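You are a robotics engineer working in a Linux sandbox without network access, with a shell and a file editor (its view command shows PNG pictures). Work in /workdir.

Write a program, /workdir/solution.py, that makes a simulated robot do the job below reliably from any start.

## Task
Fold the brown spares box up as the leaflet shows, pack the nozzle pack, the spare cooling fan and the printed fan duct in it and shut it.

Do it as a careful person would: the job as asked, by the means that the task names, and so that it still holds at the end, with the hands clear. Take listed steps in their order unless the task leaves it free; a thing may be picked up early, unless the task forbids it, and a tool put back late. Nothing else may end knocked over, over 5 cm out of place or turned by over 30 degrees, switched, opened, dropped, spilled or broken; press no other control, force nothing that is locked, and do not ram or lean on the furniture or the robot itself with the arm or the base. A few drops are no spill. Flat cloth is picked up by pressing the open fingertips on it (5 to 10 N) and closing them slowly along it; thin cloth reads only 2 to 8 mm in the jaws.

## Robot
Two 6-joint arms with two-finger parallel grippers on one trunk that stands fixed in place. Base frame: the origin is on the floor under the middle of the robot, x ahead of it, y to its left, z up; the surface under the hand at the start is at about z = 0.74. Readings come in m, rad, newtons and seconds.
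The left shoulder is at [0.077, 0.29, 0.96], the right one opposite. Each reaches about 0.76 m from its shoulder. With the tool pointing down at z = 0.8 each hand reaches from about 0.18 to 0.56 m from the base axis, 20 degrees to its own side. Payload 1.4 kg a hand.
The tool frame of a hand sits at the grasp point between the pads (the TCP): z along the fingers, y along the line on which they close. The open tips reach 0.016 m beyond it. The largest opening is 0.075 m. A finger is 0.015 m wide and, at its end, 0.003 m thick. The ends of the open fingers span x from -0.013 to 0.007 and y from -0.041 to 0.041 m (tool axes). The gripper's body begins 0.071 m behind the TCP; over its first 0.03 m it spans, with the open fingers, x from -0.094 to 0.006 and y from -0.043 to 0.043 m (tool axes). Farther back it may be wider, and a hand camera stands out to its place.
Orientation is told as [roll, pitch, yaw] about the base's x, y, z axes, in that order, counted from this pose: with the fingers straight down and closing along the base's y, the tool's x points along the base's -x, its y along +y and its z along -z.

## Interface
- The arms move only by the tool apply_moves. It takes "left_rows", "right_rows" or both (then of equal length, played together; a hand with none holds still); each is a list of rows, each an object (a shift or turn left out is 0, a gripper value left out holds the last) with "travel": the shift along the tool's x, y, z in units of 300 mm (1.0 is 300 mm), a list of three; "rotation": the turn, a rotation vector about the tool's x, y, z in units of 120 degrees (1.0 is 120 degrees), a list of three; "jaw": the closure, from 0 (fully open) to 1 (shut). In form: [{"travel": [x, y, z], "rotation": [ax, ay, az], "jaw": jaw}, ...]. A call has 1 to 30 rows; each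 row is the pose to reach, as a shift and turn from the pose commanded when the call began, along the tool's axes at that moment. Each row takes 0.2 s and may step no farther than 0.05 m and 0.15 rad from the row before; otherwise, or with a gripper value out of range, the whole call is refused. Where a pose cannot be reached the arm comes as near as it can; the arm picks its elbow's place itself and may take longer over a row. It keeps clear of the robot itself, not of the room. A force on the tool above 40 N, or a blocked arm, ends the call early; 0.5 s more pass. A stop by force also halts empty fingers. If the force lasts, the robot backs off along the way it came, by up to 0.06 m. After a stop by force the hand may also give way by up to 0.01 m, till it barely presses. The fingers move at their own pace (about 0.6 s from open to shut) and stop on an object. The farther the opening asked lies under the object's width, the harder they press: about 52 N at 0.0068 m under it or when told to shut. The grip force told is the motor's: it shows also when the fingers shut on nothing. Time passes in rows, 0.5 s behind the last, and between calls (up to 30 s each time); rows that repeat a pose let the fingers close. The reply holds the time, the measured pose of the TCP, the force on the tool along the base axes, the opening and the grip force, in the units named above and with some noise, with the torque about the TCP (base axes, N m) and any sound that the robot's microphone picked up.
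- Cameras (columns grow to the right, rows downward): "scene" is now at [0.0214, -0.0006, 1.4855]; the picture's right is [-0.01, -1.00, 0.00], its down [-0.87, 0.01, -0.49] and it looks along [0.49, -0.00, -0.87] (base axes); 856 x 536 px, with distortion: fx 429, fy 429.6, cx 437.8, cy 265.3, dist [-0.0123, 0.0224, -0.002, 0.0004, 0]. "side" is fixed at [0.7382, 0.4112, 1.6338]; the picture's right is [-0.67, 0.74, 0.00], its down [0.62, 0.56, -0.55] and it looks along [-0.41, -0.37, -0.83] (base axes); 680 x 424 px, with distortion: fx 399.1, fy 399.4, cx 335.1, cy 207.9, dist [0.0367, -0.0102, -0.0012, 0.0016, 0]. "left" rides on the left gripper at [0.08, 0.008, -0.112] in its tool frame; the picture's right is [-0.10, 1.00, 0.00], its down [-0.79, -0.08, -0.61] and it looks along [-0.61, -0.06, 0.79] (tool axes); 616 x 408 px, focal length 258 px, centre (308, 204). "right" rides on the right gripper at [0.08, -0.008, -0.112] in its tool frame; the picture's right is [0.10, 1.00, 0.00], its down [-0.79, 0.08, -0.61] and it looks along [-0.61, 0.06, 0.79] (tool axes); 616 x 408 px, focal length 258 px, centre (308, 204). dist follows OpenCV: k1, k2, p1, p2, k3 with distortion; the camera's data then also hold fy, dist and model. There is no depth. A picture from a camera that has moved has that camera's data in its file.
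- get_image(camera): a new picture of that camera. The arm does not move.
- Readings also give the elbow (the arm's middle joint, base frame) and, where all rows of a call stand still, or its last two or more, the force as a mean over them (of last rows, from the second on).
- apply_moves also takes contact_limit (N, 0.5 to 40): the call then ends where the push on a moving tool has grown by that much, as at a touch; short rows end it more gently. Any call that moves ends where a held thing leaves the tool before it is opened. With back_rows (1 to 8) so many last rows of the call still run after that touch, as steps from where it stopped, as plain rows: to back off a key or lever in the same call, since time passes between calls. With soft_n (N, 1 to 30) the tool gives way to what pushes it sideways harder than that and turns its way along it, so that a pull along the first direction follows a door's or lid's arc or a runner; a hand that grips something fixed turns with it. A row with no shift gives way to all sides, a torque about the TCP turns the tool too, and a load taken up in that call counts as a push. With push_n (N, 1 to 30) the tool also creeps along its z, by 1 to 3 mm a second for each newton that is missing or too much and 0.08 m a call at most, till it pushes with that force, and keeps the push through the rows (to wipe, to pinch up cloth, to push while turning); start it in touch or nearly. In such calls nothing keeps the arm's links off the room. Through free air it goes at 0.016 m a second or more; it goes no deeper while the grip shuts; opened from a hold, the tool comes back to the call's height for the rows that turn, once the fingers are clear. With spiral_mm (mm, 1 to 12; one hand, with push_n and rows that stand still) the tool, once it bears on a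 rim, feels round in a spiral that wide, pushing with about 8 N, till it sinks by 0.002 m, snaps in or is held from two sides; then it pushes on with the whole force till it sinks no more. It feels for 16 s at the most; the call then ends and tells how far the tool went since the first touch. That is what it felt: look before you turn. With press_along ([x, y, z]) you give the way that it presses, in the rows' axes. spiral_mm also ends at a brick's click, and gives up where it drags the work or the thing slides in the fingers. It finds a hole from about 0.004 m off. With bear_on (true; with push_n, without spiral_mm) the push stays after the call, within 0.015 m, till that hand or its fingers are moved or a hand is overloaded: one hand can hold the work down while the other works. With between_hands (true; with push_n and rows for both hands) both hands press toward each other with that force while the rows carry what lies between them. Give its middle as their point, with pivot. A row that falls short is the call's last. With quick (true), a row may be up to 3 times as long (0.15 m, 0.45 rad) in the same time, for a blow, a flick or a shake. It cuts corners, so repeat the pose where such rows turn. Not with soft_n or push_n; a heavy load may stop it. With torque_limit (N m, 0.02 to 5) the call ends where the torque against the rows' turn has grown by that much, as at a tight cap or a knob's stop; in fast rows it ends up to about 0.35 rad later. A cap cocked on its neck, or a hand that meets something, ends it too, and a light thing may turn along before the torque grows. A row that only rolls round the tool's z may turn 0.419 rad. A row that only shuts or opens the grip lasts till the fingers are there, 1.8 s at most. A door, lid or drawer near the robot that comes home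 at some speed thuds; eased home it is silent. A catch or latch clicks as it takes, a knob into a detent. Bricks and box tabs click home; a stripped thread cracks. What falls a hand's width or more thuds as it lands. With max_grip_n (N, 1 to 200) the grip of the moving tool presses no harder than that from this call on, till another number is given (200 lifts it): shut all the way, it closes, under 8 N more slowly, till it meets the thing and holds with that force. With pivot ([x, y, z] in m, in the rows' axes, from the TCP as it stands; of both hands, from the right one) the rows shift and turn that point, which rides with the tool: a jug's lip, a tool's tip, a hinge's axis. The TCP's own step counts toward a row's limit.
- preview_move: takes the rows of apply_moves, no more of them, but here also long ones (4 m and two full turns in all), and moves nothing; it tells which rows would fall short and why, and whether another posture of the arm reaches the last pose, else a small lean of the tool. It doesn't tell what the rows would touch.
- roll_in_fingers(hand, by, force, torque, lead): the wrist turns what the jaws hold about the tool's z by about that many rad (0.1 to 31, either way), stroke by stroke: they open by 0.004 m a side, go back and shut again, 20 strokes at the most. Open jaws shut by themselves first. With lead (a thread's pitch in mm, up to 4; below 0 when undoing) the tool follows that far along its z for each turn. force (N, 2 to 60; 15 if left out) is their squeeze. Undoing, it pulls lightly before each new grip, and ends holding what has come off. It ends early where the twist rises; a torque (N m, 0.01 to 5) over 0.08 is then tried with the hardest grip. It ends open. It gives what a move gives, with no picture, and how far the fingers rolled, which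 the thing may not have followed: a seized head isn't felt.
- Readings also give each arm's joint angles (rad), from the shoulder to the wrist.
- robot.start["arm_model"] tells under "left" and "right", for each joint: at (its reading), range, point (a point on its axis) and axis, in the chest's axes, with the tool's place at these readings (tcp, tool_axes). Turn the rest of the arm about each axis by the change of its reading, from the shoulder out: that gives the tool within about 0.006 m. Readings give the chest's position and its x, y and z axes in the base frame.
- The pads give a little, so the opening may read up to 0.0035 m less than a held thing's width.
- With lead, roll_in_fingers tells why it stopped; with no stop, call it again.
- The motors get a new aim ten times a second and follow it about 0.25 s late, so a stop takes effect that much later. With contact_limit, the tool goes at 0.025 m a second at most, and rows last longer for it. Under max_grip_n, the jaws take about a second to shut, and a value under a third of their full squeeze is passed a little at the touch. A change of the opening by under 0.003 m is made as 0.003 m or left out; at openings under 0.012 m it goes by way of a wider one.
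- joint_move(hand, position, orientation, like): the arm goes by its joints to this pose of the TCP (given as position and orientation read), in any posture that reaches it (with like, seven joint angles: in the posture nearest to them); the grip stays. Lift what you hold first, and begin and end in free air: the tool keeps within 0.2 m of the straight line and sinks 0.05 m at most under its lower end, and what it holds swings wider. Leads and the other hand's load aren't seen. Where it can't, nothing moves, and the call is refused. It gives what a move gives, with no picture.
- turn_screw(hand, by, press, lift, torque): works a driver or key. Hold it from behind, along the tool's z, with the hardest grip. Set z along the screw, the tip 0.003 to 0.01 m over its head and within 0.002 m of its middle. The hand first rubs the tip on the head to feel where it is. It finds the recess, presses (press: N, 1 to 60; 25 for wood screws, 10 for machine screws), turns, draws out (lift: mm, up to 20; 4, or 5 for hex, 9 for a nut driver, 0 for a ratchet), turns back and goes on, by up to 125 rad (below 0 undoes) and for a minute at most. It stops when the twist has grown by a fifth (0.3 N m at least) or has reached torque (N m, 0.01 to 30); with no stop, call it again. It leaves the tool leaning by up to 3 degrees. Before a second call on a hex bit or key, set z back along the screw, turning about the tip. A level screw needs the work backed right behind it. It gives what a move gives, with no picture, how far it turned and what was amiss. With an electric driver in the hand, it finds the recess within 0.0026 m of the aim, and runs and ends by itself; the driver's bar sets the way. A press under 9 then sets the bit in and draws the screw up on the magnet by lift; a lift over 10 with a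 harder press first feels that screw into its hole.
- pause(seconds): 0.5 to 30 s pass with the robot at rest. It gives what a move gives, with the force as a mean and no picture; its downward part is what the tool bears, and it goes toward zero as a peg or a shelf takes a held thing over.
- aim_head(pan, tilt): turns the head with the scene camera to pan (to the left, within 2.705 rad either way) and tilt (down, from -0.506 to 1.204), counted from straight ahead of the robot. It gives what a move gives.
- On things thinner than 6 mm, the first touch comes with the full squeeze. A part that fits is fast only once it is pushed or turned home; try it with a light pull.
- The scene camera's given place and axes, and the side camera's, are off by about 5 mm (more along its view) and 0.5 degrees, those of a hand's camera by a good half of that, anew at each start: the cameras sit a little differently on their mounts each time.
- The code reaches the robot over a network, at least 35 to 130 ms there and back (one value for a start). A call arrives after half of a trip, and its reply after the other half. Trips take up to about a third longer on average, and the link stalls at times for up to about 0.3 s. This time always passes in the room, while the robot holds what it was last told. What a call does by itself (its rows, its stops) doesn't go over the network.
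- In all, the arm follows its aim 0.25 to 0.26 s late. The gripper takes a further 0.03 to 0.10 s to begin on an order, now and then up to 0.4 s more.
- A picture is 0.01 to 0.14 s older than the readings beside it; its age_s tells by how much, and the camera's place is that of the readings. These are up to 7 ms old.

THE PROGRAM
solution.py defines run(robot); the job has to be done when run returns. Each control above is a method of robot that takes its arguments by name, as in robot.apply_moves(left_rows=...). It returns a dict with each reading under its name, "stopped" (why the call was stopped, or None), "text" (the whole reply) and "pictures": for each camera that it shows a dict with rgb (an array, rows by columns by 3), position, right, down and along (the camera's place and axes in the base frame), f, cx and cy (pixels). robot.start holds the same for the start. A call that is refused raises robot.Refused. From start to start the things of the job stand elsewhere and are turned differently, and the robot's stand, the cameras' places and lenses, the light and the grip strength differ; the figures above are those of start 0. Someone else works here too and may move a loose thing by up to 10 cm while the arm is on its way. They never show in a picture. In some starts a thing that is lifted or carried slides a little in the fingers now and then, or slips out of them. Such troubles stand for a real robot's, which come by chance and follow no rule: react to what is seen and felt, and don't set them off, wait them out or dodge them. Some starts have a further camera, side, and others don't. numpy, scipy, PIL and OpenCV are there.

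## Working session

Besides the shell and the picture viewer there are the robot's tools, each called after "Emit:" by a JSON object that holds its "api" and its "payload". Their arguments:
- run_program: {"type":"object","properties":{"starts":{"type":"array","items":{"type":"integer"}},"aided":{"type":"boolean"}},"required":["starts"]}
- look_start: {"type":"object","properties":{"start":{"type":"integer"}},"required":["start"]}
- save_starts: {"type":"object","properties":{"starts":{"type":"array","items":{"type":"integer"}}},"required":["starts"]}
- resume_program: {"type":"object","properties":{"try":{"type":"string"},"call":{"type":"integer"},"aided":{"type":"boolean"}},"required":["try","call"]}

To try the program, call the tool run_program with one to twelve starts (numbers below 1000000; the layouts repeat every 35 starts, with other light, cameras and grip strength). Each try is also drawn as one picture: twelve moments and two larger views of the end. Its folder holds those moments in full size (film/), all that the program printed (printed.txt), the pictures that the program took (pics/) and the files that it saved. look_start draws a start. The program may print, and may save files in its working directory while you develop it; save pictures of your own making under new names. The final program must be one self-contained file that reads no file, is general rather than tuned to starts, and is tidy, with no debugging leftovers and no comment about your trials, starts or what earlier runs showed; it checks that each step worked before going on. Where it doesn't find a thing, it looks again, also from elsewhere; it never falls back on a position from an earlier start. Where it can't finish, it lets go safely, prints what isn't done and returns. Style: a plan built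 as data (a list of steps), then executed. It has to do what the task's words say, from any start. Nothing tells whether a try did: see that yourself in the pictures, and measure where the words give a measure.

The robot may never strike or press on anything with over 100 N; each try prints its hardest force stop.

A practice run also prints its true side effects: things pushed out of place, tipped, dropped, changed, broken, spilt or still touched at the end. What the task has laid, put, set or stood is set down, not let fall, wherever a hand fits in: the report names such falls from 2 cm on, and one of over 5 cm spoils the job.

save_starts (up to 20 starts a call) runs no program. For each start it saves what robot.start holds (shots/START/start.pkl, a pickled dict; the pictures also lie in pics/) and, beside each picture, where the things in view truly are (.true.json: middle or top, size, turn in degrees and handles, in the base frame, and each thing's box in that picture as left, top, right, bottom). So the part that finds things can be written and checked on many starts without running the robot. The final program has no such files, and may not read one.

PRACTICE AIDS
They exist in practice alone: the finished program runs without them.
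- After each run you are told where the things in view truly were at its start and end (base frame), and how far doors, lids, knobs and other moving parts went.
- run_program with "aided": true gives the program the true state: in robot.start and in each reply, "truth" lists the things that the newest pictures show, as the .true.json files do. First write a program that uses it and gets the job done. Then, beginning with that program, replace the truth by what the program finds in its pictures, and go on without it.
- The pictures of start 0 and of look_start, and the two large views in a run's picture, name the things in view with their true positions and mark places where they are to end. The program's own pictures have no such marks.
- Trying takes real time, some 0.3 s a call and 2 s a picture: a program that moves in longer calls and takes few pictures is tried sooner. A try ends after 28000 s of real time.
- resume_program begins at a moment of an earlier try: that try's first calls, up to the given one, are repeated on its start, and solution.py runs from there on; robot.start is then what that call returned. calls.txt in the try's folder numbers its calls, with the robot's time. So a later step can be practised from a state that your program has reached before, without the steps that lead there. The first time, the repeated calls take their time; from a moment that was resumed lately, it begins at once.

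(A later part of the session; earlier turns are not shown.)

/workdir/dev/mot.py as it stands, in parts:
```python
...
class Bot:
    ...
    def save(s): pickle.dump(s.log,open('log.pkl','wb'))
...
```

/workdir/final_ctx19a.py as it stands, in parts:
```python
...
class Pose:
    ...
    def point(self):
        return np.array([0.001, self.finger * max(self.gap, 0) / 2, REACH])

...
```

Emit:
{"api": "run_program", "payload": {"starts": [305,306,307,308,309,310,311,312,313,314,315,316]}}

```text
start 305: the program ran to its end; ended at 1401 s after 475 calls; force stops 0; side effects: none; picture: runs/121_start305/film.png
truly, at the start (base frame, m): brown spares box middle [0.459, 0.149, 0.741], turned 28.0 degrees; nozzle pack middle [0.705, -0.222, 0.758], turned -93.0 degrees; brown spares box inside top [0.459, 0.15, 0.743], turned 28.0 degrees; spare cooling fan middle [0.535, -0.211, 0.759], turned -93.0 degrees; printed fan duct middle [0.62, -0.217, 0.759], turned -93.0 degrees; brown spares box left side middle [0.361, 0.097, 0.741], turned to 0.0 degrees (shut 90.0, open 0.0); brown spares box left back ear middle [0.318, 0.18, 0.741], turned to 0.0 degrees (shut 90.0, open 0.0); brown spares box left front ear middle [0.405, 0.013, 0.741], turned to -0.0 degrees (shut 90.0, open 0.0); brown spares box left lid wing middle [0.285, 0.266, 0.741], turned to 0.0 degrees (shut 90.0, open 0.0); brown spares box back wall middle [0.416, 0.232, 0.741], turned to -0.0 degrees (shut 90.0, open 0.0); brown spares box front wall middle [0.503, 0.065, 0.741], turned to -0.0 degrees (shut 90.0, open 0.0); brown spares box lid middle [0.375, 0.31, 0.741], turned to -0.0 degrees (shut 90.0, open 0.0); brown spares box wall top middle [0.516, 0.041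, 0.741], turned to -0.0 degrees (shut 90.0, open 0.0); brown spares box inner wall middle [0.528, 0.016, 0.741], turned to -0.0 degrees (shut 90.0, open 0.0); brown spares box right side middle [0.558, 0.2, 0.741], turned to -0.0 degrees (shut 90.0, open 0.0); brown spares box right back ear middle [0.515, 0.283, 0.741], turned to 0.0 degrees (shut 90.0, open 0.0)
truly, at the end (base frame, m): brown spares box middle [0.414, 0.145, 0.741], turned 1.0 degrees; nozzle pack middle [0.417, 0.111, 0.752], turned 0.0 degrees; brown spares box inside top [0.414, 0.147, 0.743], turned 1.0 degrees; spare cooling fan middle [0.446, 0.179, 0.753], turned 0.0 degrees; printed fan duct middle [0.383, 0.177, 0.753], turned -1.0 degrees; brown spares box left back ear middle [0.354, 0.21, 0.766], turned to 89.7 degrees (shut 90.0, open 0.0); brown spares box back wall middle [0.413, 0.215, 0.766], turned to 87.7 degrees (shut 90.0, open 0.0); brown spares box right back ear middle [0.472, 0.212, 0.766], turned to 89.5 degrees (shut 90.0, open 0.0); brown spares box lid middle [0.414, 0.152, 0.787], turned to 95.3 degrees (shut 90.0, open 0.0); brown spares box left lid wing middle [0.335, 0.149, 0.769], turned to 98.2 degrees (shut 90.0, open 0.0); brown spares box left side middle [0.328, 0.144, 0.766], turned to 89.8 degrees (shut 90.0, open 0.0); brown spares box right lid wing middle [0.493, 0.152, 0.769], turned to 99.3 degrees (shut 90.0, open 0.0)
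truly, parts that move: brown spares box left side turns from 90 (shut) to 0 (open) degrees: 0 at the start, 0 to 144.4 on the way, 89.8 at the end; brown spares box left back ear turns from 90 (shut) to 0 (open) degrees: 0 at the start, -23 to 154.5 on the way, 89.7 at the end; brown spares box left front ear turns from 90 (shut) to 0 (open) degrees: -0 at the start, -23.1 to 153.9 on the way, 89.6 at the end; brown spares box left lid wing turns from 90 (shut) to 0 (open) degrees: 0 at the start, 0 to 165.3 on the way, 98.2 at the end; brown spares box back wall turns from 90 (shut) to 0 (open) degrees: -0 at the start, -1.7 to 90.6 on the way, 87.7 at the end; brown spares box front wall turns from 90 (shut) to 0 (open) degrees: -0 at the start, -0.1 to 91.2 on the way, 89.4 at the end; brown spares box lid turns from 90 (shut) to 0 (open) degrees: -0 at the start, -0 to 95.3 on the way, 95.3 at the end; brown spares box wall top turns from 90 (shut) to 0 (open) degrees: -0 at the start, -0 to 90.7 on the way, 88.8 at the end
The box is folded, packed and shut.

start 306: the program ran to its end; ended at 1378 s after 481 calls; force stops 0; side effects: none; picture: runs/121_start306/film.png
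truly, at the start (base frame, m): brown spares box middle [0.466, 0.157, 0.741], turned 19.0 degrees; nozzle pack middle [0.549, -0.159, 0.758], turned -63.0 degrees; brown spares box inside top [0.465, 0.159, 0.743], turned 19.0 degrees; spare cooling fan middle [0.398, -0.236, 0.759], turned -63.0 degrees; printed fan duct middle [0.474, -0.198, 0.759], turned -63.0 degrees; brown spares box left side middle [0.36, 0.122, 0.741], turned to -0.0 degrees (shut 90.0, open 0.0); brown spares box left back ear middle [0.331, 0.21, 0.741], turned to 0.0 degrees (shut 90.0, open 0.0); brown spares box left front ear middle [0.391, 0.032, 0.741], turned to -0.0 degrees (shut 90.0, open 0.0); brown spares box left lid wing middle [0.311, 0.301, 0.741], turned to 0.0 degrees (shut 90.0, open 0.0); brown spares box back wall middle [0.436, 0.246, 0.741], turned to -0.0 degrees (shut 90.0, open 0.0); brown spares box front wall middle [0.496, 0.068, 0.741], turned to -0.0 degrees (shut 90.0, open 0.0); brown spares box wall top middle [0.505, 0.042, 0.741], turned to -0.0 degrees (shut 90.0, open 0.0); brown spares box lid middle [0.407, 0.33, 0.741], turned to 0.0 degrees (shut 90.0, open 0.0); brown spares box inner wall middle [0.513, 0.016, 0.741], turned to 0.0 degrees (shut 90.0, open 0.0); brown spares box lid flap middle [0.38, 0.409, 0.741], turned to 0.0 degrees (shut 90.0, open 0.0); spares order board middle [0.469, -0.2, 0.744], turned -63.0 degrees
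truly, at the end (base frame, m): brown spares box middle [0.408, 0.143, 0.741], turned 2.0 degrees; nozzle pack middle [0.404, 0.124, 0.752], turned 3.0 degrees; brown spares box inside top [0.408, 0.145, 0.743], turned 2.0 degrees; spare cooling fan middle [0.439, 0.186, 0.753], turned 0.0 degrees; printed fan duct middle [0.373, 0.182, 0.753], turned 90.0 degrees; brown spares box left back ear middle [0.347, 0.207, 0.766], turned to 89.8 degrees (shut 90.0, open 0.0); brown spares box back wall middle [0.406, 0.213, 0.766], turned to 87.6 degrees (shut 90.0, open 0.0); brown spares box right back ear middle [0.465, 0.211, 0.766], turned to 89.6 degrees (shut 90.0, open 0.0); brown spares box lid middle [0.407, 0.15, 0.788], turned to 94.8 degrees (shut 90.0, open 0.0); brown spares box left lid wing middle [0.328, 0.146, 0.769], turned to 98.7 degrees (shut 90.0, open 0.0); spares order board middle [0.47, -0.2, 0.744], turned -63.0 degrees; brown spares box left side middle [0.321, 0.141, 0.766], turned to 89.7 degrees (shut 90.0, open 0.0); brown spares box right lid wing middle [0.486, 0.15, 0.77], turned to 100.8 degrees (shut 90.0, open 0.0); brown spares box right side middle [0.494, 0.145, 0.766], turned to 89.7 degrees (shut 90.0, open 0.0)
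truly, parts that move: brown spares box left side turns from 90 (shut) to 0 (open) degrees: -0 at the start, -0 to 142.6 on the way, 89.7 at the end; brown spares box left back ear turns from 90 (shut) to 0 (open) degrees: 0 at the start, -13.7 to 154.3 on the way, 89.8 at the end; brown spares box left front ear turns from 90 (shut) to 0 (open) degrees: -0 at the start, -13.7 to 154.3 on the way, 89.6 at the end; brown spares box left lid wing turns from 90 (shut) to 0 (open) degrees: 0 at the start, 0 to 166.4 on the way, 98.7 at the end; brown spares box back wall turns from 90 (shut) to 0 (open) degrees: -0 at the start, -2.2 to 90.6 on the way, 87.6 at the end; brown spares box front wall turns from 90 (shut) to 0 (open) degrees: -0 at the start, -0.1 to 90.6 on the way, 89.4 at the end; brown spares box wall top turns from 90 (shut) to 0 (open) degrees: -0 at the start, -0 to 91.5 on the way, 89.4 at the end; brown spares box lid turns from 90 (shut) to 0 (open) degrees: 0 at the start, 0 to 95.2 on the way, 94.8 at the end
The box is folded, packed and shut.

start 307: the program ran to its end; ended at 1662 s after 546 calls; force stops 2, the hardest at 40 N; side effects: none; picture: runs/121_start307/film.png
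truly, at the start (base frame, m): brown spares box middle [0.46, 0.197, 0.741], turned 7.0 degrees; nozzle pack middle [0.676, -0.128, 0.758], turned -105.0 degrees; brown spares box inside top [0.46, 0.199, 0.743], turned 7.0 degrees; spare cooling fan middle [0.511, -0.086, 0.759], turned -105.0 degrees; printed fan duct middle [0.593, -0.107, 0.759], turned -105.0 degrees; brown spares box left side middle [0.35, 0.184, 0.741], turned to -0.0 degrees (shut 90.0, open 0.0); brown spares box left front ear middle [0.361, 0.09, 0.741], turned to -0.0 degrees (shut 90.0, open 0.0); brown spares box left back ear middle [0.339, 0.277, 0.741], turned to 0.0 degrees (shut 90.0, open 0.0); brown spares box front wall middle [0.471, 0.104, 0.741], turned to -0.0 degrees (shut 90.0, open 0.0); brown spares box wall top middle [0.475, 0.076, 0.741], turned to -0.0 degrees (shut 90.0, open 0.0); brown spares box back wall middle [0.449, 0.29, 0.741], turned to -0.0 degrees (shut 90.0, open 0.0); brown spares box inner wall middle [0.478, 0.049, 0.741], turned to 0.0 degrees (shut 90.0, open 0.0); brown spares box left lid wing middle [0.339, 0.369, 0.741], turned to 0.0 degrees (shut 90.0, open 0.0); brown spares box lid middle [0.439, 0.378, 0.741], turned to -0.0 degrees (shut 90.0, open 0.0); brown spares box right side middle [0.571, 0.21, 0.741], turned to -0.0 degrees (shut 90.0, open 0.0); brown spares box right front ear middle [0.582, 0.116, 0.741], turned to -0.0 degrees (shut 90.0, open 0.0)
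truly, at the end (base frame, m): brown spares box middle [0.388, 0.141, 0.741], turned 1.0 degrees; nozzle pack middle [0.389, 0.112, 0.752], turned 0.0 degrees; brown spares box inside top [0.388, 0.142, 0.743], turned 1.0 degrees; spare cooling fan middle [0.421, 0.169, 0.753], turned 1.0 degrees; printed fan duct middle [0.359, 0.179, 0.753], turned -90.0 degrees; brown spares box left back ear middle [0.328, 0.206, 0.766], turned to 89.4 degrees (shut 90.0, open 0.0); brown spares box back wall middle [0.387, 0.211, 0.766], turned to 87.6 degrees (shut 90.0, open 0.0); brown spares box right back ear middle [0.447, 0.207, 0.766], turned to 89.4 degrees (shut 90.0, open 0.0); brown spares box lid middle [0.388, 0.148, 0.787], turned to 95.2 degrees (shut 90.0, open 0.0); brown spares box left lid wing middle [0.309, 0.145, 0.769], turned to 98.4 degrees (shut 90.0, open 0.0); brown spares box left side middle [0.302, 0.14, 0.766], turned to 89.8 degrees (shut 90.0, open 0.0); brown spares box right lid wing middle [0.467, 0.147, 0.769], turned to 98.6 degrees (shut 90.0, open 0.0); brown spares box right side middle [0.475, 0.142, 0.766], turned to 89.8 degrees (shut 90.0, open 0.0)
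truly, parts that move: brown spares box left side turns from 90 (shut) to 0 (open) degrees: -0 at the start, -0 to 140.5 on the way, 89.8 at the end; brown spares box left front ear turns from 90 (shut) to 0 (open) degrees: -0 at the start, -11.1 to 154.9 on the way, 89.6 at the end; brown spares box left back ear turns from 90 (shut) to 0 (open) degrees: 0 at the start, -11.1 to 154.5 on the way, 89.4 at the end; brown spares box front wall turns from 90 (shut) to 0 (open) degrees: -0 at the start, -0.3 to 90.6 on the way, 89.4 at the end; brown spares box wall top turns from 90 (shut) to 0 (open) degrees: -0 at the start, -0.3 to 90.3 on the way, 87.8 at the end; brown spares box back wall turns from 90 (shut) to 0 (open) degrees: -0 at the start, -0.6 to 90.6 on the way, 87.6 at the end; brown spares box inner wall turns from 90 (shut) to 0 (open) degrees: 0 at the start, 0 to 155 on the way, 91.3 at the end; brown spares box left lid wing turns from 90 (shut) to 0 (open) degrees: 0 at the start, 0 to 165.8 on the way, 98.4 at the end
The box is folded, packed and shut.

start 308: the program ran to its end; ended at 1634 s after 577 calls; force stops 1, the hardest at 40 N; side effects: none; picture: runs/121_start308/film.png
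truly, at the start (base frame, m): brown spares box middle [0.435, 0.151, 0.741], turned 26.0 degrees; nozzle pack middle [0.376, -0.196, 0.758], turned 86.0 degrees; brown spares box inside top [0.434, 0.153, 0.743], turned 26.0 degrees; spare cooling fan middle [0.546, -0.207, 0.759], turned 86.0 degrees; printed fan duct middle [0.461, -0.201, 0.759], turned 86.0 degrees; brown spares box left back ear middle [0.294, 0.186, 0.741], turned to 0.0 degrees (shut 90.0, open 0.0); brown spares box left side middle [0.335, 0.102, 0.741], turned to -0.0 degrees (shut 90.0, open 0.0); brown spares box back wall middle [0.394, 0.235, 0.741], turned to -0.0 degrees (shut 90.0, open 0.0); brown spares box left lid wing middle [0.263, 0.274, 0.741], turned to 0.0 degrees (shut 90.0, open 0.0); brown spares box left front ear middle [0.376, 0.017, 0.741], turned to -0.0 degrees (shut 90.0, open 0.0); spares order board middle [0.466, -0.202, 0.744], turned 86.0 degrees; brown spares box lid middle [0.355, 0.315, 0.741], turned to 0.0 degrees (shut 90.0, open 0.0); brown spares box front wall middle [0.476, 0.067, 0.741], turned to -0.0 degrees (shut 90.0, open 0.0); brown spares box wall top middle [0.488, 0.042, 0.741], turned to -0.0 degrees (shut 90.0, open 0.0); brown spares box inner wall middle [0.5, 0.017, 0.741], turned to 0.0 degrees (shut 90.0, open 0.0); brown spares box right back ear middle [0.494, 0.284, 0.741], turned to 0.0 degrees (shut 90.0, open 0.0)
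truly, at the end (base frame, m): brown spares box middle [0.402, 0.135, 0.741], turned 4.0 degrees; nozzle pack middle [0.405, 0.113, 0.752], turned -178.0 degrees; brown spares box inside top [0.402, 0.137, 0.743], turned 4.0 degrees; printed fan duct middle [0.369, 0.168, 0.753], turned -178.0 degrees; brown spares box back wall middle [0.397, 0.205, 0.766], turned to 87.6 degrees (shut 90.0, open 0.0); brown spares box left back ear middle [0.338, 0.197, 0.766], turned to 89.6 degrees (shut 90.0, open 0.0); brown spares box right back ear middle [0.456, 0.206, 0.766], turned to 89.6 degrees (shut 90.0, open 0.0); spares order board middle [0.466, -0.202, 0.744], turned 86.0 degrees; brown spares box lid middle [0.401, 0.142, 0.789], turned to 93.9 degrees (shut 90.0, open 0.0); brown spares box left lid wing middle [0.323, 0.134, 0.771], turned to 100.4 degrees (shut 90.0, open 0.0); brown spares box left side middle [0.316, 0.129, 0.766], turned to 89.8 degrees (shut 90.0, open 0.0); yellow towel middle [0.675, 0.639, 0.765], its own corners [[0.705, 0.739, 0.748], [0.605, 0.658, 0.741], [0.649, 0.518, 0.743], [0.724, 0.686, 0.755]], 20% lying open; brown spares box right lid wing middle [0.48, 0.146, 0.771], turned to 99.6 degrees (shut 90.0, open 0.0)
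truly, parts that move: brown spares box left back ear turns from 90 (shut) to 0 (open) degrees: 0 at the start, -32.7 to 154.3 on the way, 89.6 at the end; brown spares box left side turns from 90 (shut) to 0 (open) degrees: -0 at the start, -0 to 149.5 on the way, 89.8 at the end; brown spares box back wall turns from 90 (shut) to 0 (open) degrees: -0 at the start, -2 to 90.6 on the way, 87.6 at the end; brown spares box left lid wing turns from 90 (shut) to 0 (open) degrees: 0 at the start, 0 to 169.1 on the way, 100.4 at the end; brown spares box left front ear turns from 90 (shut) to 0 (open) degrees: -0 at the start, -32.3 to 154.1 on the way, 89.6 at the end; brown spares box lid turns from 90 (shut) to 0 (open) degrees: 0 at the start, -0.4 to 93.9 on the way, 93.9 at the end; brown spares box front wall turns from 90 (shut) to 0 (open) degrees: -0 at the start, -0.1 to 90.7 on the way, 89.4 at the end; brown spares box wall top turns from 90 (shut) to 0 (open) degrees: -0 at the start, -0 to 85.9 on the way, 84.8 at the end
roll the front wall over till its tabs click: stopped in row 4 (right hand): the held thing left the tool; the commanded pose is now the measured one
The box is folded, packed and shut.

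start 309: the program ran to its end; ended at 1544 s after 518 calls; force stops 0; side effects: none; picture: runs/121_start309/film.png
truly, at the start (base frame, m): brown spares box middle [0.464, 0.156, 0.741], turned -14.0 degrees; nozzle pack middle [0.598, -0.188, 0.758], turned -83.0 degrees; brown spares box inside top [0.465, 0.158, 0.743], turned -14.0 degrees; spare cooling fan middle [0.43, -0.209, 0.759], turned -83.0 degrees; printed fan duct middle [0.514, -0.198, 0.759], turned -83.0 degrees; brown spares box left front ear middle [0.333, 0.091, 0.741], turned to -0.0 degrees (shut 90.0, open 0.0); brown spares box left side middle [0.357, 0.183, 0.741], turned to -0.0 degrees (shut 90.0, open 0.0); brown spares box front wall middle [0.441, 0.065, 0.741], turned to -0.0 degrees (shut 90.0, open 0.0); brown spares box wall top middle [0.434, 0.038, 0.741], turned to -0.0 degrees (shut 90.0, open 0.0); brown spares box inner wall middle [0.428, 0.011, 0.741], turned to -0.0 degrees (shut 90.0, open 0.0); brown spares box left back ear middle [0.38, 0.274, 0.741], turned to 0.0 degrees (shut 90.0, open 0.0); brown spares box back wall middle [0.487, 0.247, 0.741], turned to -0.0 degrees (shut 90.0, open 0.0); brown spares box right front ear middle [0.549, 0.037, 0.741], turned to -0.0 degrees (shut 90.0, open 0.0); brown spares box left lid wing middle [0.413, 0.36, 0.741], turned to 0.0 degrees (shut 90.0, open 0.0); brown spares box right side middle [0.572, 0.129, 0.741], turned to -0.0 degrees (shut 90.0, open 0.0); brown spares box lid middle [0.509, 0.333, 0.741], turned to 0.0 degrees (shut 90.0, open 0.0)
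truly, at the end (base frame, m): brown spares box middle [0.407, 0.143, 0.741], turned -3.0 degrees; nozzle pack middle [0.407, 0.113, 0.752], turned -4.0 degrees; brown spares box inside top [0.407, 0.145, 0.743], turned -3.0 degrees; spare cooling fan middle [0.442, 0.176, 0.753], turned -3.0 degrees; printed fan duct middle [0.379, 0.178, 0.753], turned -93.0 degrees; brown spares box left back ear middle [0.351, 0.211, 0.766], turned to 89.8 degrees (shut 90.0, open 0.0); brown spares box back wall middle [0.41, 0.213, 0.766], turned to 87.7 degrees (shut 90.0, open 0.0); brown spares box right back ear middle [0.469, 0.206, 0.766], turned to 89.5 degrees (shut 90.0, open 0.0); brown spares box lid middle [0.408, 0.15, 0.787], turned to 95.3 degrees (shut 90.0, open 0.0); brown spares box left lid wing middle [0.329, 0.152, 0.769], turned to 100.3 degrees (shut 90.0, open 0.0); brown spares box left side middle [0.321, 0.147, 0.766], turned to 89.8 degrees (shut 90.0, open 0.0); spares order board middle [0.51, -0.199, 0.744], turned -83.0 degrees; brown spares box right lid wing middle [0.486, 0.145, 0.769], turned to 100.3 degrees (shut 90.0, open 0.0)
truly, parts that move: brown spares box left front ear turns from 90 (shut) to 0 (open) degrees: -0 at the start, -34.8 to 154.2 on the way, 89.6 at the end; brown spares box left side turns from 90 (shut) to 0 (open) degrees: -0 at the start, -0 to 148.5 on the way, 89.8 at the end; brown spares box front wall turns from 90 (shut) to 0 (open) degrees: -0 at the start, -0.3 to 90.6 on the way, 89.4 at the end; brown spares box wall top turns from 90 (shut) to 0 (open) degrees: -0 at the start, -0.2 to 93.9 on the way, 91.7 at the end; brown spares box inner wall turns from 90 (shut) to 0 (open) degrees: -0 at the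 start, -0 to 154.8 on the way, 87.5 at the end; brown spares box left back ear turns from 90 (shut) to 0 (open) degrees: 0 at the start, -34.8 to 154.6 on the way, 89.8 at the end; brown spares box back wall turns from 90 (shut) to 0 (open) degrees: -0 at the start, -2 to 90.6 on the way, 87.7 at the end; brown spares box right front ear turns from 90 (shut) to 0 (open) degrees: -0 at the start, -57.4 to 153.9 on the way, 89.6 at the end
The box is folded, packed and shut.

start 310: the program ran to its end; ended at 1477 s after 489 calls; force stops 1, the hardest at 40 N; side effects: none; picture: runs/121_start310/film.png
truly, at the start (base frame, m): brown spares box middle [0.406, 0.064, 0.741], turned -8.0 degrees; nozzle pack middle [0.528, -0.223, 0.758], turned -38.0 degrees; brown spares box inside top [0.406, 0.066, 0.743], turned -8.0 degrees; spare cooling fan middle [0.424, -0.357, 0.759], turned -38.0 degrees; printed fan duct middle [0.476, -0.29, 0.759], turned -38.0 degrees; brown spares box left side middle [0.295, 0.08, 0.741], turned to -0.0 degrees (shut 90.0, open 0.0); brown spares box left front ear middle [0.283, -0.014, 0.741], turned to -0.0 degrees (shut 90.0, open 0.0); brown spares box left back ear middle [0.308, 0.172, 0.741], turned to 0.0 degrees (shut 90.0, open 0.0); brown spares box front wall middle [0.393, -0.029, 0.741], turned to -0.0 degrees (shut 90.0, open 0.0); brown spares box wall top middle [0.389, -0.056, 0.741], turned to -0.0 degrees (shut 90.0, open 0.0); brown spares box inner wall middle [0.385, -0.083, 0.741], turned to 0.0 degrees (shut 90.0, open 0.0); brown spares box back wall middle [0.418, 0.157, 0.741], turned to -0.0 degrees (shut 90.0, open 0.0); brown spares box left lid wing middle [0.332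, 0.262, 0.741], turned to 0.0 degrees (shut 90.0, open 0.0); brown spares box right side middle [0.516, 0.049, 0.741], turned to -0.0 degrees (shut 90.0, open 0.0); brown spares box right front ear middle [0.503, -0.045, 0.741], turned to -0.0 degrees (shut 90.0, open 0.0); brown spares box lid middle [0.431, 0.245, 0.741], turned to -0.0 degrees (shut 90.0, open 0.0)
truly, at the end (base frame, m): brown spares box middle [0.402, 0.142, 0.741], turned 2.0 degrees; nozzle pack middle [0.403, 0.112, 0.752], turned 2.0 degrees; brown spares box inside top [0.402, 0.144, 0.743], turned 2.0 degrees; spare cooling fan middle [0.433, 0.184, 0.753], turned 89.0 degrees; printed fan duct middle [0.371, 0.179, 0.753], turned 91.0 degrees; spares order board middle [0.474, -0.293, 0.744], turned -38.0 degrees; brown spares box left back ear middle [0.341, 0.206, 0.766], turned to 89.4 degrees (shut 90.0, open 0.0); brown spares box back wall middle [0.4, 0.212, 0.766], turned to 87.6 degrees (shut 90.0, open 0.0); brown spares box right back ear middle [0.459, 0.21, 0.766], turned to 89.4 degrees (shut 90.0, open 0.0); brown spares box lid middle [0.402, 0.149, 0.787], turned to 95.3 degrees (shut 90.0, open 0.0); brown spares box left lid wing middle [0.323, 0.145, 0.769], turned to 99.9 degrees (shut 90.0, open 0.0); yellow towel middle [0.675, 0.589, 0.765], its own corners [[0.705, 0.689, 0.748], [0.605, 0.608, 0.741], [0.649, 0.468, 0.743], [0.724, 0.636, 0.755]], 20% lying open; brown spares box left side middle [0.316, 0.139, 0.766], turned to 89.8 degrees (shut 90.0, open 0.0); brown spares box right lid wing middle [0.481, 0.15, 0.769], turned to 100.7 degrees (shut 90.0, open 0.0); brown spares box right side middle [0.489, 0.145, 0.766], turned to 89.8 degrees (shut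 90.0, open 0.0)
truly, parts that move: brown spares box left side turns from 90 (shut) to 0 (open) degrees: -0 at the start, -0 to 147.2 on the way, 89.8 at the end; brown spares box left front ear turns from 90 (shut) to 0 (open) degrees: -0 at the start, -25.7 to 153.1 on the way, 89.6 at the end; brown spares box left back ear turns from 90 (shut) to 0 (open) degrees: 0 at the start, -26.1 to 154.3 on the way, 89.4 at the end; brown spares box front wall turns from 90 (shut) to 0 (open) degrees: -0 at the start, -0.1 to 90.7 on the way, 89.4 at the end; brown spares box wall top turns from 90 (shut) to 0 (open) degrees: -0 at the start, -0.3 to 90.5 on the way, 88.6 at the end; brown spares box inner wall turns from 90 (shut) to 0 (open) degrees: 0 at the start, 0 to 154.7 on the way, 90.6 at the end; brown spares box back wall turns from 90 (shut) to 0 (open) degrees: -0 at the start, -0.6 to 90.6 on the way, 87.6 at the end; brown spares box left lid wing turns from 90 (shut) to 0 (open) degrees: 0 at the start, 0 to 168 on the way, 99.9 at the end
The box is folded, packed and shut.

start 311: the program ran to its end; ended at 1433 s after 495 calls; force stops 1, the hardest at 40 N; side effects: none; picture: runs/121_start311/film.png
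truly, at the start (base frame, m): brown spares box middle [0.395, 0.177, 0.741], turned 17.0 degrees; nozzle pack middle [0.395, -0.153, 0.758], turned 105.0 degrees; brown spares box inside top [0.395, 0.179, 0.743], turned 17.0 degrees; spare cooling fan middle [0.559, -0.11, 0.759], turned 105.0 degrees; printed fan duct middle [0.477, -0.132, 0.759], turned 105.0 degrees; brown spares box left side middle [0.289, 0.145, 0.741], turned to 0.0 degrees (shut 90.0, open 0.0); spares order board middle [0.482, -0.131, 0.744], turned 105.0 degrees; brown spares box left front ear middle [0.317, 0.054, 0.741], turned to -0.0 degrees (shut 90.0, open 0.0); brown spares box left back ear middle [0.262, 0.234, 0.741], turned to 0.0 degrees (shut 90.0, open 0.0); brown spares box front wall middle [0.422, 0.088, 0.741], turned to -0.0 degrees (shut 90.0, open 0.0); brown spares box wall top middle [0.431, 0.061, 0.741], turned to -0.0 degrees (shut 90.0, open 0.0); brown spares box back wall middle [0.368, 0.267, 0.741], turned to -0.0 degrees (shut 90.0, open 0.0); brown spares box inner wall middle [0.439, 0.035, 0.741], turned to -0.0 degrees (shut 90.0, open 0.0); brown spares box left lid wing middle [0.245, 0.325, 0.741], turned to 0.0 degrees (shut 90.0, open 0.0); brown spares box right side middle [0.501, 0.21, 0.741], turned to -0.0 degrees (shut 90.0, open 0.0); brown spares box lid middle [0.342, 0.352, 0.741], turned to 0.0 degrees (shut 90.0, open 0.0)
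truly, at the end (base frame, m): brown spares box middle [0.403, 0.144, 0.741], turned 2.0 degrees; nozzle pack middle [0.404, 0.114, 0.752], turned -178.0 degrees; brown spares box inside top [0.403, 0.145, 0.743], turned 2.0 degrees; spare cooling fan middle [0.436, 0.18, 0.753], turned -178.0 degrees; printed fan duct middle [0.372, 0.175, 0.753], turned -179.0 degrees; brown spares box left back ear middle [0.342, 0.208, 0.766], turned to 89.6 degrees (shut 90.0, open 0.0); brown spares box back wall middle [0.401, 0.214, 0.766], turned to 87.5 degrees (shut 90.0, open 0.0); brown spares box right back ear middle [0.46, 0.211, 0.766], turned to 89.4 degrees (shut 90.0, open 0.0); brown spares box lid middle [0.403, 0.151, 0.789], turned to 93.5 degrees (shut 90.0, open 0.0); brown spares box left lid wing middle [0.324, 0.146, 0.771], turned to 98.5 degrees (shut 90.0, open 0.0); brown spares box left side middle [0.317, 0.141, 0.766], turned to 89.8 degrees (shut 90.0, open 0.0); brown spares box right lid wing middle [0.482, 0.15, 0.771], turned to 100.7 degrees (shut 90.0, open 0.0)
truly, parts that move: brown spares box left side turns from 90 (shut) to 0 (open) degrees: 0 at the start, 0 to 144.7 on the way, 89.8 at the end; brown spares box left front ear turns from 90 (shut) to 0 (open) degrees: -0 at the start, -19.1 to 154.5 on the way, 89.6 at the end; brown spares box left back ear turns from 90 (shut) to 0 (open) degrees: 0 at the start, -19.4 to 154.7 on the way, 89.6 at the end; brown spares box front wall turns from 90 (shut) to 0 (open) degrees: -0 at the start, -0.2 to 91.1 on the way, 89.4 at the end; brown spares box wall top turns from 90 (shut) to 0 (open) degrees: -0 at the start, -0.1 to 89.8 on the way, 87.8 at the end; brown spares box back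 wall turns from 90 (shut) to 0 (open) degrees: -0 at the start, -2.5 to 90.6 on the way, 87.5 at the end; brown spares box inner wall turns from 90 (shut) to 0 (open) degrees: -0 at the start, -0 to 154.7 on the way, 91.4 at the end; brown spares box left lid wing turns from 90 (shut) to 0 (open) degrees: 0 at the start, 0 to 165.8 on the way, 98.5 at the end
The box is folded, packed and shut.

start 312: the program ran to its end; ended at 1581 s after 544 calls; force stops 0; side effects: none; picture: runs/121_start312/film.png
truly, at the start (base frame, m): brown spares box middle [0.419, 0.044, 0.741], turned -4.0 degrees; nozzle pack middle [0.453, -0.388, 0.758], turned -169.0 degrees; brown spares box inside top [0.419, 0.046, 0.743], turned -4.0 degrees; spare cooling fan middle [0.422, -0.221, 0.759], turned -169.0 degrees; printed fan duct middle [0.438, -0.305, 0.759], turned -169.0 degrees; brown spares box left side middle [0.309, 0.053, 0.741], turned to -0.0 degrees (shut 90.0, open 0.0); brown spares box left back ear middle [0.316, 0.146, 0.741], turned to 0.0 degrees (shut 90.0, open 0.0); brown spares box left front ear middle [0.301, -0.042, 0.741], turned to -0.0 degrees (shut 90.0, open 0.0); brown spares box back wall middle [0.427, 0.138, 0.741], turned to -0.0 degrees (shut 90.0, open 0.0); brown spares box front wall middle [0.412, -0.049, 0.741], turned to -0.0 degrees (shut 90.0, open 0.0); brown spares box left lid wing middle [0.334, 0.237, 0.741], turned to 0.0 degrees (shut 90.0, open 0.0); spares order board middle [0.437, -0.3, 0.744], turned -169.0 degrees; brown spares box wall top middle [0.41, -0.077, 0.741], turned to -0.0 degrees (shut 90.0, open 0.0); brown spares box inner wall middle [0.408, -0.105, 0.741], turned to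 0.0 degrees (shut 90.0, open 0.0); brown spares box lid middle [0.434, 0.226, 0.741], turned to -0.0 degrees (shut 90.0, open 0.0); brown spares box right side middle [0.53, 0.035, 0.741], turned to -0.0 degrees (shut 90.0, open 0.0)
truly, at the end (base frame, m): brown spares box middle [0.404, 0.139, 0.741], turned 0.0 degrees; nozzle pack middle [0.404, 0.112, 0.752], turned 0.0 degrees; brown spares box inside top [0.404, 0.141, 0.743], turned 0.0 degrees; spare cooling fan middle [0.437, 0.174, 0.753], turned -90.0 degrees; printed fan duct middle [0.373, 0.176, 0.753], turned -89.0 degrees; spares order board middle [0.438, -0.3, 0.744], turned -170.0 degrees; brown spares box left back ear middle [0.344, 0.205, 0.766], turned to 89.9 degrees (shut 90.0, open 0.0); brown spares box back wall middle [0.403, 0.209, 0.766], turned to 87.7 degrees (shut 90.0, open 0.0); brown spares box right back ear middle [0.462, 0.206, 0.766], turned to 89.9 degrees (shut 90.0, open 0.0); brown spares box lid middle [0.404, 0.146, 0.787], turned to 95.2 degrees (shut 90.0, open 0.0); yellow towel middle [0.675, 0.589, 0.765], its own corners [[0.705, 0.689, 0.748], [0.605, 0.608, 0.741], [0.649, 0.468, 0.743], [0.724, 0.636, 0.755]], 20% lying open; brown spares box left lid wing middle [0.324, 0.144, 0.769], turned to 98.5 degrees (shut 90.0, open 0.0); brown spares box left side middle [0.317, 0.139, 0.766], turned to 89.8 degrees (shut 90.0, open 0.0); brown spares box right lid wing middle [0.483, 0.145, 0.769], turned to 99.1 degrees (shut 90.0, open 0.0); brown spares box right side middle [0.49, 0.14, 0.766], turned to 89.8 degrees (shut 90.0, open 0.0)
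truly, parts that move: brown spares box left side turns from 90 (shut) to 0 (open) degrees: -0 at the start, -0 to 144.3 on the way, 89.8 at the end; brown spares box left back ear turns from 90 (shut) to 0 (open) degrees: 0 at the start, -18.3 to 154.5 on the way, 89.9 at the end; brown spares box left front ear turns from 90 (shut) to 0 (open) degrees: -0 at the start, -18 to 154.8 on the way, 89.6 at the end; brown spares box back wall turns from 90 (shut) to 0 (open) degrees: -0 at the start, -0.9 to 90.6 on the way, 87.7 at the end; brown spares box front wall turns from 90 (shut) to 0 (open) degrees: -0 at the start, -4.8 to 90.6 on the way, 89.4 at the end; brown spares box left lid wing turns from 90 (shut) to 0 (open) degrees: 0 at the start, 0 to 165.8 on the way, 98.5 at the end; brown spares box wall top turns from 90 (shut) to 0 (open) degrees: -0 at the start, -0.1 to 88.5 on the way, 86.9 at the end; brown spares box inner wall turns from 90 (shut) to 0 (open) degrees: 0 at the start, 0 to 154.4 on the way, 92.3 at the end
raise one side: a move fell short
The box is folded, packed and shut.

start 313: the program ran to its end; ended at 1493 s after 500 calls; force stops 0; side effects: none; picture: runs/121_start313/film.png
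truly, at the start (base frame, m): brown spares box middle [0.479, 0.245, 0.741], turned 24.0 degrees; nozzle pack middle [0.578, -0.065, 0.758], turned -28.0 degrees; brown spares box inside top [0.478, 0.246, 0.743], turned 24.0 degrees; spare cooling fan middle [0.498, -0.215, 0.759], turned -28.0 degrees; printed fan duct middle [0.538, -0.14, 0.759], turned -28.0 degrees; brown spares box left back ear middle [0.34, 0.286, 0.741], turned to 0.0 degrees (shut 90.0, open 0.0); brown spares box left side middle [0.377, 0.2, 0.741], turned to -0.0 degrees (shut 90.0, open 0.0); brown spares box back wall middle [0.442, 0.331, 0.741], turned to -0.0 degrees (shut 90.0, open 0.0); brown spares box left lid wing middle [0.313, 0.374, 0.741], turned to 0.0 degrees (shut 90.0, open 0.0); brown spares box lid middle [0.406, 0.412, 0.741], turned to 0.0 degrees (shut 90.0, open 0.0); brown spares box left front ear middle [0.415, 0.113, 0.741], turned to -0.0 degrees (shut 90.0, open 0.0); brown spares box front wall middle [0.517, 0.159, 0.741], turned to -0.0 degrees (shut 90.0, open 0.0); brown spares box wall top middle [0.528, 0.133, 0.741], turned to -0.0 degrees (shut 90.0, open 0.0); brown spares box right back ear middle [0.544, 0.375, 0.741], turned to 0.0 degrees (shut 90.0, open 0.0); brown spares box right side middle [0.581, 0.289, 0.741], turned to -0.0 degrees (shut 90.0, open 0.0); brown spares box inner wall middle [0.539, 0.108, 0.741], turned to 0.0 degrees (shut 90.0, open 0.0)
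truly, at the end (base frame, m): brown spares box middle [0.396, 0.145, 0.741], turned 2.0 degrees; nozzle pack middle [0.395, 0.118, 0.752], turned 1.0 degrees; brown spares box inside top [0.396, 0.147, 0.743], turned 2.0 degrees; spare cooling fan middle [0.427, 0.179, 0.753], turned 89.0 degrees; printed fan duct middle [0.363, 0.18, 0.753], turned 91.0 degrees; brown spares box left back ear middle [0.335, 0.209, 0.766], turned to 89.6 degrees (shut 90.0, open 0.0); brown spares box back wall middle [0.394, 0.215, 0.766], turned to 87.6 degrees (shut 90.0, open 0.0); brown spares box right back ear middle [0.453, 0.213, 0.766], turned to 89.5 degrees (shut 90.0, open 0.0); brown spares box lid middle [0.396, 0.152, 0.789], turned to 93.7 degrees (shut 90.0, open 0.0); brown spares box left lid wing middle [0.317, 0.147, 0.771], turned to 98.5 degrees (shut 90.0, open 0.0); brown spares box left side middle [0.31, 0.142, 0.766], turned to 89.8 degrees (shut 90.0, open 0.0); brown spares box right lid wing middle [0.475, 0.152, 0.771], turned to 98.9 degrees (shut 90.0, open 0.0)
truly, parts that move: brown spares box left back ear turns from 90 (shut) to 0 (open) degrees: 0 at the start, -14.7 to 154.6 on the way, 89.6 at the end; brown spares box left side turns from 90 (shut) to 0 (open) degrees: -0 at the start, -0 to 141.6 on the way, 89.8 at the end; brown spares box back wall turns from 90 (shut) to 0 (open) degrees: -0 at the start, -1.6 to 90.6 on the way, 87.6 at the end; brown spares box left lid wing turns from 90 (shut) to 0 (open) degrees: 0 at the start, 0 to 166 on the way, 98.5 at the end; brown spares box lid turns from 90 (shut) to 0 (open) degrees: 0 at the start, 0 to 94.1 on the way, 93.7 at the end; brown spares box left front ear turns from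 90 (shut) to 0 (open) degrees: -0 at the start, -14.7 to 154.8 on the way, 89.6 at the end; brown spares box front wall turns from 90 (shut) to 0 (open) degrees: -0 at the start, -0.2 to 91.7 on the way, 89.4 at the end; brown spares box wall top turns from 90 (shut) to 0 (open) degrees: -0 at the start, -0 to 91.9 on the way, 89.9 at the end
The box is folded, packed and shut.

start 314: the program ran to its end; ended at 1565 s after 518 calls; force stops 0; side effects: none; picture: runs/121_start314/film.png
truly, at the start (base frame, m): brown spares box middle [0.385, 0.283, 0.741], turned -163.0 degrees; nozzle pack middle [0.536, -0.095, 0.758], turned -86.0 degrees; brown spares box inside top [0.386, 0.281, 0.743], turned -163.0 degrees; spare cooling fan middle [0.367, -0.106, 0.759], turned -86.0 degrees; printed fan duct middle [0.452, -0.101, 0.759], turned -86.0 degrees; brown spares box back wall middle [0.413, 0.193, 0.741], turned to -0.0 degrees (shut 90.0, open 0.0); brown spares box right back ear middle [0.307, 0.161, 0.741], turned to 0.0 degrees (shut 90.0, open 0.0); brown spares box right side middle [0.279, 0.25, 0.741], turned to 0.0 degrees (shut 90.0, open 0.0); brown spares box lid middle [0.439, 0.108, 0.741], turned to -0.0 degrees (shut 90.0, open 0.0); brown spares box right lid wing middle [0.344, 0.076, 0.741], turned to 0.0 degrees (shut 90.0, open 0.0); brown spares box left back ear middle [0.519, 0.226, 0.741], turned to 0.0 degrees (shut 90.0, open 0.0); brown spares box front wall middle [0.358, 0.372, 0.741], turned to -0.0 degrees (shut 90.0, open 0.0); brown spares box left side middle [0.492, 0.315, 0.741], turned to -0.0 degrees (shut 90.0, open 0.0); brown spares box right front ear middle [0.251, 0.341, 0.741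], turned to -0.0 degrees (shut 90.0, open 0.0); brown spares box wall top middle [0.35, 0.399, 0.741], turned to -0.0 degrees (shut 90.0, open 0.0); brown spares box left lid wing middle [0.536, 0.135, 0.741], turned to 0.0 degrees (shut 90.0, open 0.0)
truly, at the end (base frame, m): brown spares box middle [0.405, 0.145, 0.741], turned 1.0 degrees; brown spares box inside top [0.405, 0.147, 0.743], turned 1.0 degrees; spare cooling fan middle [0.438, 0.181, 0.753], turned 1.0 degrees; printed fan duct middle [0.373, 0.182, 0.753], turned -89.0 degrees; brown spares box left back ear middle [0.344, 0.209, 0.766], turned to 90.7 degrees (shut 90.0, open 0.0); brown spares box back wall middle [0.403, 0.215, 0.766], turned to 87.7 degrees (shut 90.0, open 0.0); brown spares box right back ear middle [0.462, 0.212, 0.766], turned to 90.8 degrees (shut 90.0, open 0.0); brown spares box lid middle [0.405, 0.152, 0.788], turned to 94.5 degrees (shut 90.0, open 0.0); brown spares box left lid wing middle [0.326, 0.148, 0.77], turned to 100.3 degrees (shut 90.0, open 0.0); brown spares box left side middle [0.318, 0.143, 0.766], turned to 89.7 degrees (shut 90.0, open 0.0); brown spares box right lid wing middle [0.484, 0.152, 0.77], turned to 99.7 degrees (shut 90.0, open 0.0); brown spares box right side middle [0.491, 0.147, 0.766], turned to 89.7 degrees (shut 90.0, open 0.0)
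truly, parts that move: brown spares box back wall turns from 90 (shut) to 0 (open) degrees: -0 at the start, -0.6 to 90.6 on the way, 87.7 at the end; brown spares box right back ear turns from 90 (shut) to 0 (open) degrees: 0 at the start, -12.8 to 154.5 on the way, 90.8 at the end; brown spares box right side turns from 90 (shut) to 0 (open) degrees: 0 at the start, 0 to 142.3 on the way, 89.7 at the end; brown spares box lid turns from 90 (shut) to 0 (open) degrees: -0 at the start, -0.1 to 94.6 on the way, 94.5 at the end; brown spares box right lid wing turns from 90 (shut) to 0 (open) degrees: 0 at the start, 0 to 167.9 on the way, 99.7 at the end; brown spares box left back ear turns from 90 (shut) to 0 (open) degrees: 0 at the start, -11.9 to 154.5 on the way, 90.7 at the end; brown spares box front wall turns from 90 (shut) to 0 (open) degrees: -0 at the start, -2.2 to 92.5 on the way, 89.4 at the end; brown spares box left side turns from 90 (shut) to 0 (open) degrees: -0 at the start, -0 to 141.1 on the way, 89.7 at the end
The box is folded, packed and shut.

start 315: the program ran to its end; ended at 1427 s after 496 calls; force stops 0; side effects: none; picture: runs/121_start315/film.png
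truly, at the start (base frame, m): brown spares box middle [0.389, 0.134, 0.741], turned -5.0 degrees; nozzle pack middle [0.34, -0.228, 0.758], turned 111.0 degrees; brown spares box inside top [0.389, 0.136, 0.743], turned -5.0 degrees; spare cooling fan middle [0.499, -0.167, 0.759], turned 111.0 degrees; printed fan duct middle [0.42, -0.198, 0.759], turned 111.0 degrees; brown spares box left side middle [0.278, 0.144, 0.741], turned to -0.0 degrees (shut 90.0, open 0.0); brown spares box left front ear middle [0.27, 0.049, 0.741], turned to -0.0 degrees (shut 90.0, open 0.0); brown spares box front wall middle [0.381, 0.041, 0.741], turned to -0.0 degrees (shut 90.0, open 0.0); brown spares box left back ear middle [0.286, 0.237, 0.741], turned to 0.0 degrees (shut 90.0, open 0.0); spares order board middle [0.424, -0.196, 0.744], turned 111.0 degrees; brown spares box wall top middle [0.379, 0.013, 0.741], turned to -0.0 degrees (shut 90.0, open 0.0); brown spares box back wall middle [0.397, 0.228, 0.741], turned to -0.0 degrees (shut 90.0, open 0.0); brown spares box inner wall middle [0.376, -0.014, 0.741], turned to 0.0 degrees (shut 90.0, open 0.0); brown spares box right side middle [0.5, 0.125, 0.741], turned to -0.0 degrees (shut 90.0, open 0.0); brown spares box right front ear middle [0.491, 0.03, 0.741], turned to -0.0 degrees (shut 90.0, open 0.0); brown spares box left lid wing middle [0.305, 0.327, 0.741], turned to 0.0 degrees (shut 90.0, open 0.0)
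truly, at the end (base frame, m): brown spares box middle [0.397, 0.127, 0.741], turned 2.0 degrees; nozzle pack middle [0.399, 0.105, 0.752], turned -179.0 degrees; brown spares box inside top [0.397, 0.129, 0.743], turned 2.0 degrees; printed fan duct middle [0.364, 0.159, 0.753], turned -179.0 degrees; brown spares box back wall middle [0.395, 0.197, 0.766], turned to 87.7 degrees (shut 90.0, open 0.0); brown spares box left back ear middle [0.336, 0.191, 0.766], turned to 89.8 degrees (shut 90.0, open 0.0); yellow towel middle [0.625, 0.639, 0.765], its own corners [[0.655, 0.739, 0.748], [0.555, 0.658, 0.741], [0.599, 0.518, 0.743], [0.674, 0.686, 0.755]], 20% lying open; brown spares box right back ear middle [0.454, 0.195, 0.766], turned to 89.5 degrees (shut 90.0, open 0.0); spares order board middle [0.424, -0.196, 0.744], turned 111.0 degrees; brown spares box lid middle [0.397, 0.134, 0.787], turned to 95.3 degrees (shut 90.0, open 0.0); brown spares box left lid wing middle [0.318, 0.13, 0.769], turned to 99.0 degrees (shut 90.0, open 0.0); brown spares box left side middle [0.31, 0.124, 0.766], turned to 89.8 degrees (shut 90.0, open 0.0); brown spares box right lid wing middle [0.476, 0.135, 0.769], turned to 98.8 degrees (shut 90.0, open 0.0)
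truly, parts that move: brown spares box left side turns from 90 (shut) to 0 (open) degrees: -0 at the start, -0 to 140.8 on the way, 89.8 at the end; brown spares box left front ear turns from 90 (shut) to 0 (open) degrees: -0 at the start, -12.3 to 154.3 on the way, 89.6 at the end; brown spares box front wall turns from 90 (shut) to 0 (open) degrees: -0 at the start, -0.2 to 90.6 on the way, 89.4 at the end; brown spares box left back ear turns from 90 (shut) to 0 (open) degrees: 0 at the start, -12.3 to 154.6 on the way, 89.8 at the end; brown spares box wall top turns from 90 (shut) to 0 (open) degrees: -0 at the start, -0.3 to 90 on the way, 87.6 at the end; brown spares box back wall turns from 90 (shut) to 0 (open) degrees: -0 at the start, -0.6 to 90.6 on the way, 87.7 at the end; brown spares box inner wall turns from 90 (shut) to 0 (open) degrees: 0 at the start, 0 to 154.9 on the way, 91.5 at the end; brown spares box right side turns from 90 (shut) to 0 (open) degrees: -0 at the start, -0 to 142.1 on the way, 89.8 at the end
The box is folded, packed and shut.

start 316: the program ran to its end; ended at 1445 s after 494 calls; force stops 1, the hardest at 40 N; side effects: none; picture: runs/121_start316/film.png
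truly, at the start (base frame, m): brown spares box middle [0.401, 0.177, 0.741], turned 36.0 degrees; nozzle pack middle [0.455, -0.187, 0.758], turned 83.0 degrees; brown spares box inside top [0.4, 0.178, 0.743], turned 36.0 degrees; spare cooling fan middle [0.624, -0.209, 0.759], turned 83.0 degrees; printed fan duct middle [0.539, -0.198, 0.759], turned 83.0 degrees; brown spares box left side middle [0.311, 0.112, 0.741], turned to 0.0 degrees (shut 90.0, open 0.0); brown spares box left front ear middle [0.367, 0.035, 0.741], turned to -0.0 degrees (shut 90.0, open 0.0); brown spares box left back ear middle [0.256, 0.187, 0.741], turned to 0.0 degrees (shut 90.0, open 0.0); spares order board middle [0.544, -0.199, 0.744], turned 83.0 degrees; brown spares box front wall middle [0.456, 0.101, 0.741], turned to -0.0 degrees (shut 90.0, open 0.0); brown spares box wall top middle [0.472, 0.079, 0.741], turned to -0.0 degrees (shut 90.0, open 0.0); brown spares box back wall middle [0.346, 0.253, 0.741], turned to -0.0 degrees (shut 90.0, open 0.0); brown spares box inner wall middle [0.488, 0.056, 0.741], turned to -0.0 degrees (shut 90.0, open 0.0); brown spares box left lid wing middle [0.211, 0.268, 0.741], turned to 0.0 degrees (shut 90.0, open 0.0); brown spares box lid middle [0.294, 0.324, 0.741], turned to -0.0 degrees (shut 90.0, open 0.0); brown spares box right side middle [0.491, 0.242, 0.741], turned to -0.0 degrees (shut 90.0, open 0.0)
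truly, at the end (base frame, m): brown spares box middle [0.396, 0.139, 0.741], turned 0.0 degrees; nozzle pack middle [0.395, 0.115, 0.752], turned 180.0 degrees; brown spares box inside top [0.396, 0.141, 0.743], turned 0.0 degrees; spare cooling fan middle [0.429, 0.175, 0.753], turned 179.0 degrees; printed fan duct middle [0.365, 0.182, 0.753], turned -178.0 degrees; brown spares box left back ear middle [0.337, 0.205, 0.766], turned to 89.4 degrees (shut 90.0, open 0.0); brown spares box back wall middle [0.396, 0.209, 0.766], turned to 87.7 degrees (shut 90.0, open 0.0); brown spares box right back ear middle [0.455, 0.206, 0.766], turned to 89.4 degrees (shut 90.0, open 0.0); brown spares box lid middle [0.396, 0.146, 0.787], turned to 95.3 degrees (shut 90.0, open 0.0); brown spares box left lid wing middle [0.317, 0.144, 0.769], turned to 100.2 degrees (shut 90.0, open 0.0); brown spares box left side middle [0.309, 0.139, 0.766], turned to 89.8 degrees (shut 90.0, open 0.0); brown spares box right lid wing middle [0.475, 0.145, 0.769], turned to 99.6 degrees (shut 90.0, open 0.0); spares order board middle [0.545, -0.198, 0.744], turned 83.0 degrees; brown spares box right side middle [0.483, 0.14, 0.766], turned to 89.8 degrees (shut 90.0, open 0.0)
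truly, parts that move: brown spares box left side turns from 90 (shut) to 0 (open) degrees: 0 at the start, 0 to 145.2 on the way, 89.8 at the end; brown spares box left front ear turns from 90 (shut) to 0 (open) degrees: -0 at the start, -20.3 to 154.1 on the way, 89.6 at the end; brown spares box left back ear turns from 90 (shut) to 0 (open) degrees: 0 at the start, -20.7 to 154.6 on the way, 89.4 at the end; brown spares box front wall turns from 90 (shut) to 0 (open) degrees: -0 at the start, -0.3 to 90.9 on the way, 89.4 at the end; brown spares box wall top turns from 90 (shut) to 0 (open) degrees: -0 at the start, -0.9 to 90 on the way, 87.9 at the end; brown spares box back wall turns from 90 (shut) to 0 (open) degrees: -0 at the start, -0.7 to 90.6 on the way, 87.7 at the end; brown spares box inner wall turns from 90 (shut) to 0 (open) degrees: -0 at the start, -0 to 154.9 on the way, 91.3 at the end; brown spares box left lid wing turns from 90 (shut) to 0 (open) degrees: 0 at the start, 0 to 168.5 on the way, 100.2 at the end
The box is folded, packed and shut.
```

```bash
cd /workdir; cat ends.py; for s in 308 314 315; do echo == $s; ls runs/121_start$s; ls runs/121_start$s/pics | grep png | tail -8; done; for s in 307 308 310 311 316; do echo == $s; grep -niE "stop|force" runs/121_start$s/calls.txt | cut -c1-260 | head -12; done
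```

```text
#!/usr/bin/env python3
import sys,glob
from PIL import Image,ImageDraw
fs=sorted(glob.glob(f'/workdir/runs/{sys.argv[1]}_start*')); W,H=308,204
M=Image.new('RGB',(4*W,((len(fs)+3)//4)*H))
for i,d in enumerate(fs):
    im=Image.open(sorted(glob.glob(d+'/pics/*_right.png'))[-1]).convert('RGB').resize((W,H)); ImageDraw.Draw(im).text((3,3),d.split('start')[1],fill='yellow'); M.paste(im,(i%4*W,i//4*H))
M.save('/workdir/tmp/ends.png')
== 308
calls.txt
film
film.png
pics
printed.txt
solution.py
573_right.png
575_right.png
580_right.png
586_right.png
588_right.png
590_right.png
605_right.png
633_right.png
== 314
calls.txt
film
film.png
pics
printed.txt
solution.py
512_right.png
514_right.png
519_right.png
525_right.png
527_right.png
529_right.png
543_right.png
573_right.png
== 315
calls.txt
film
film.png
pics
printed.txt
solution.py
488_right.png
490_right.png
495_right.png
501_right.png
503_right.png
505_right.png
518_right.png
549_right.png
== 307
== 308
== 310
== 311
== 316
```

```bash
cd /workdir && python3 - <<'E'
import glob
from PIL import Image,ImageDraw
fs=sorted(glob.glob('/workdir/runs/121_start*')); W,H=400,280
M=Image.new('RGB',(4*W,3*H))
for i,d in enumerate(fs):
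    f=sorted(glob.glob(d+'/pics/*_right.png'))[-5]
    im=Image.open(f).convert('RGB').crop((150,0,470,224)).resize((W,H),Image.LANCZOS).point(lambda v:min(255,int(255*(v/255)**0.7)))
    ImageDraw.Draw(im).text((3,3),d.split('start')[1]+' '+f.split('/')[-1],fill='yellow'); M.paste(im,(i%4*W,i//4*H))
M.save('/workdir/tmp/packed121.png')
E
./ends.py 121; head -5 runs/121_start307/calls.txt
```

```text
1 3.2 s apply_moves
2 6.0 s apply_moves
3 7.1 s aim_head
4 7.2 s get_image
5 7.7 s get_image
```

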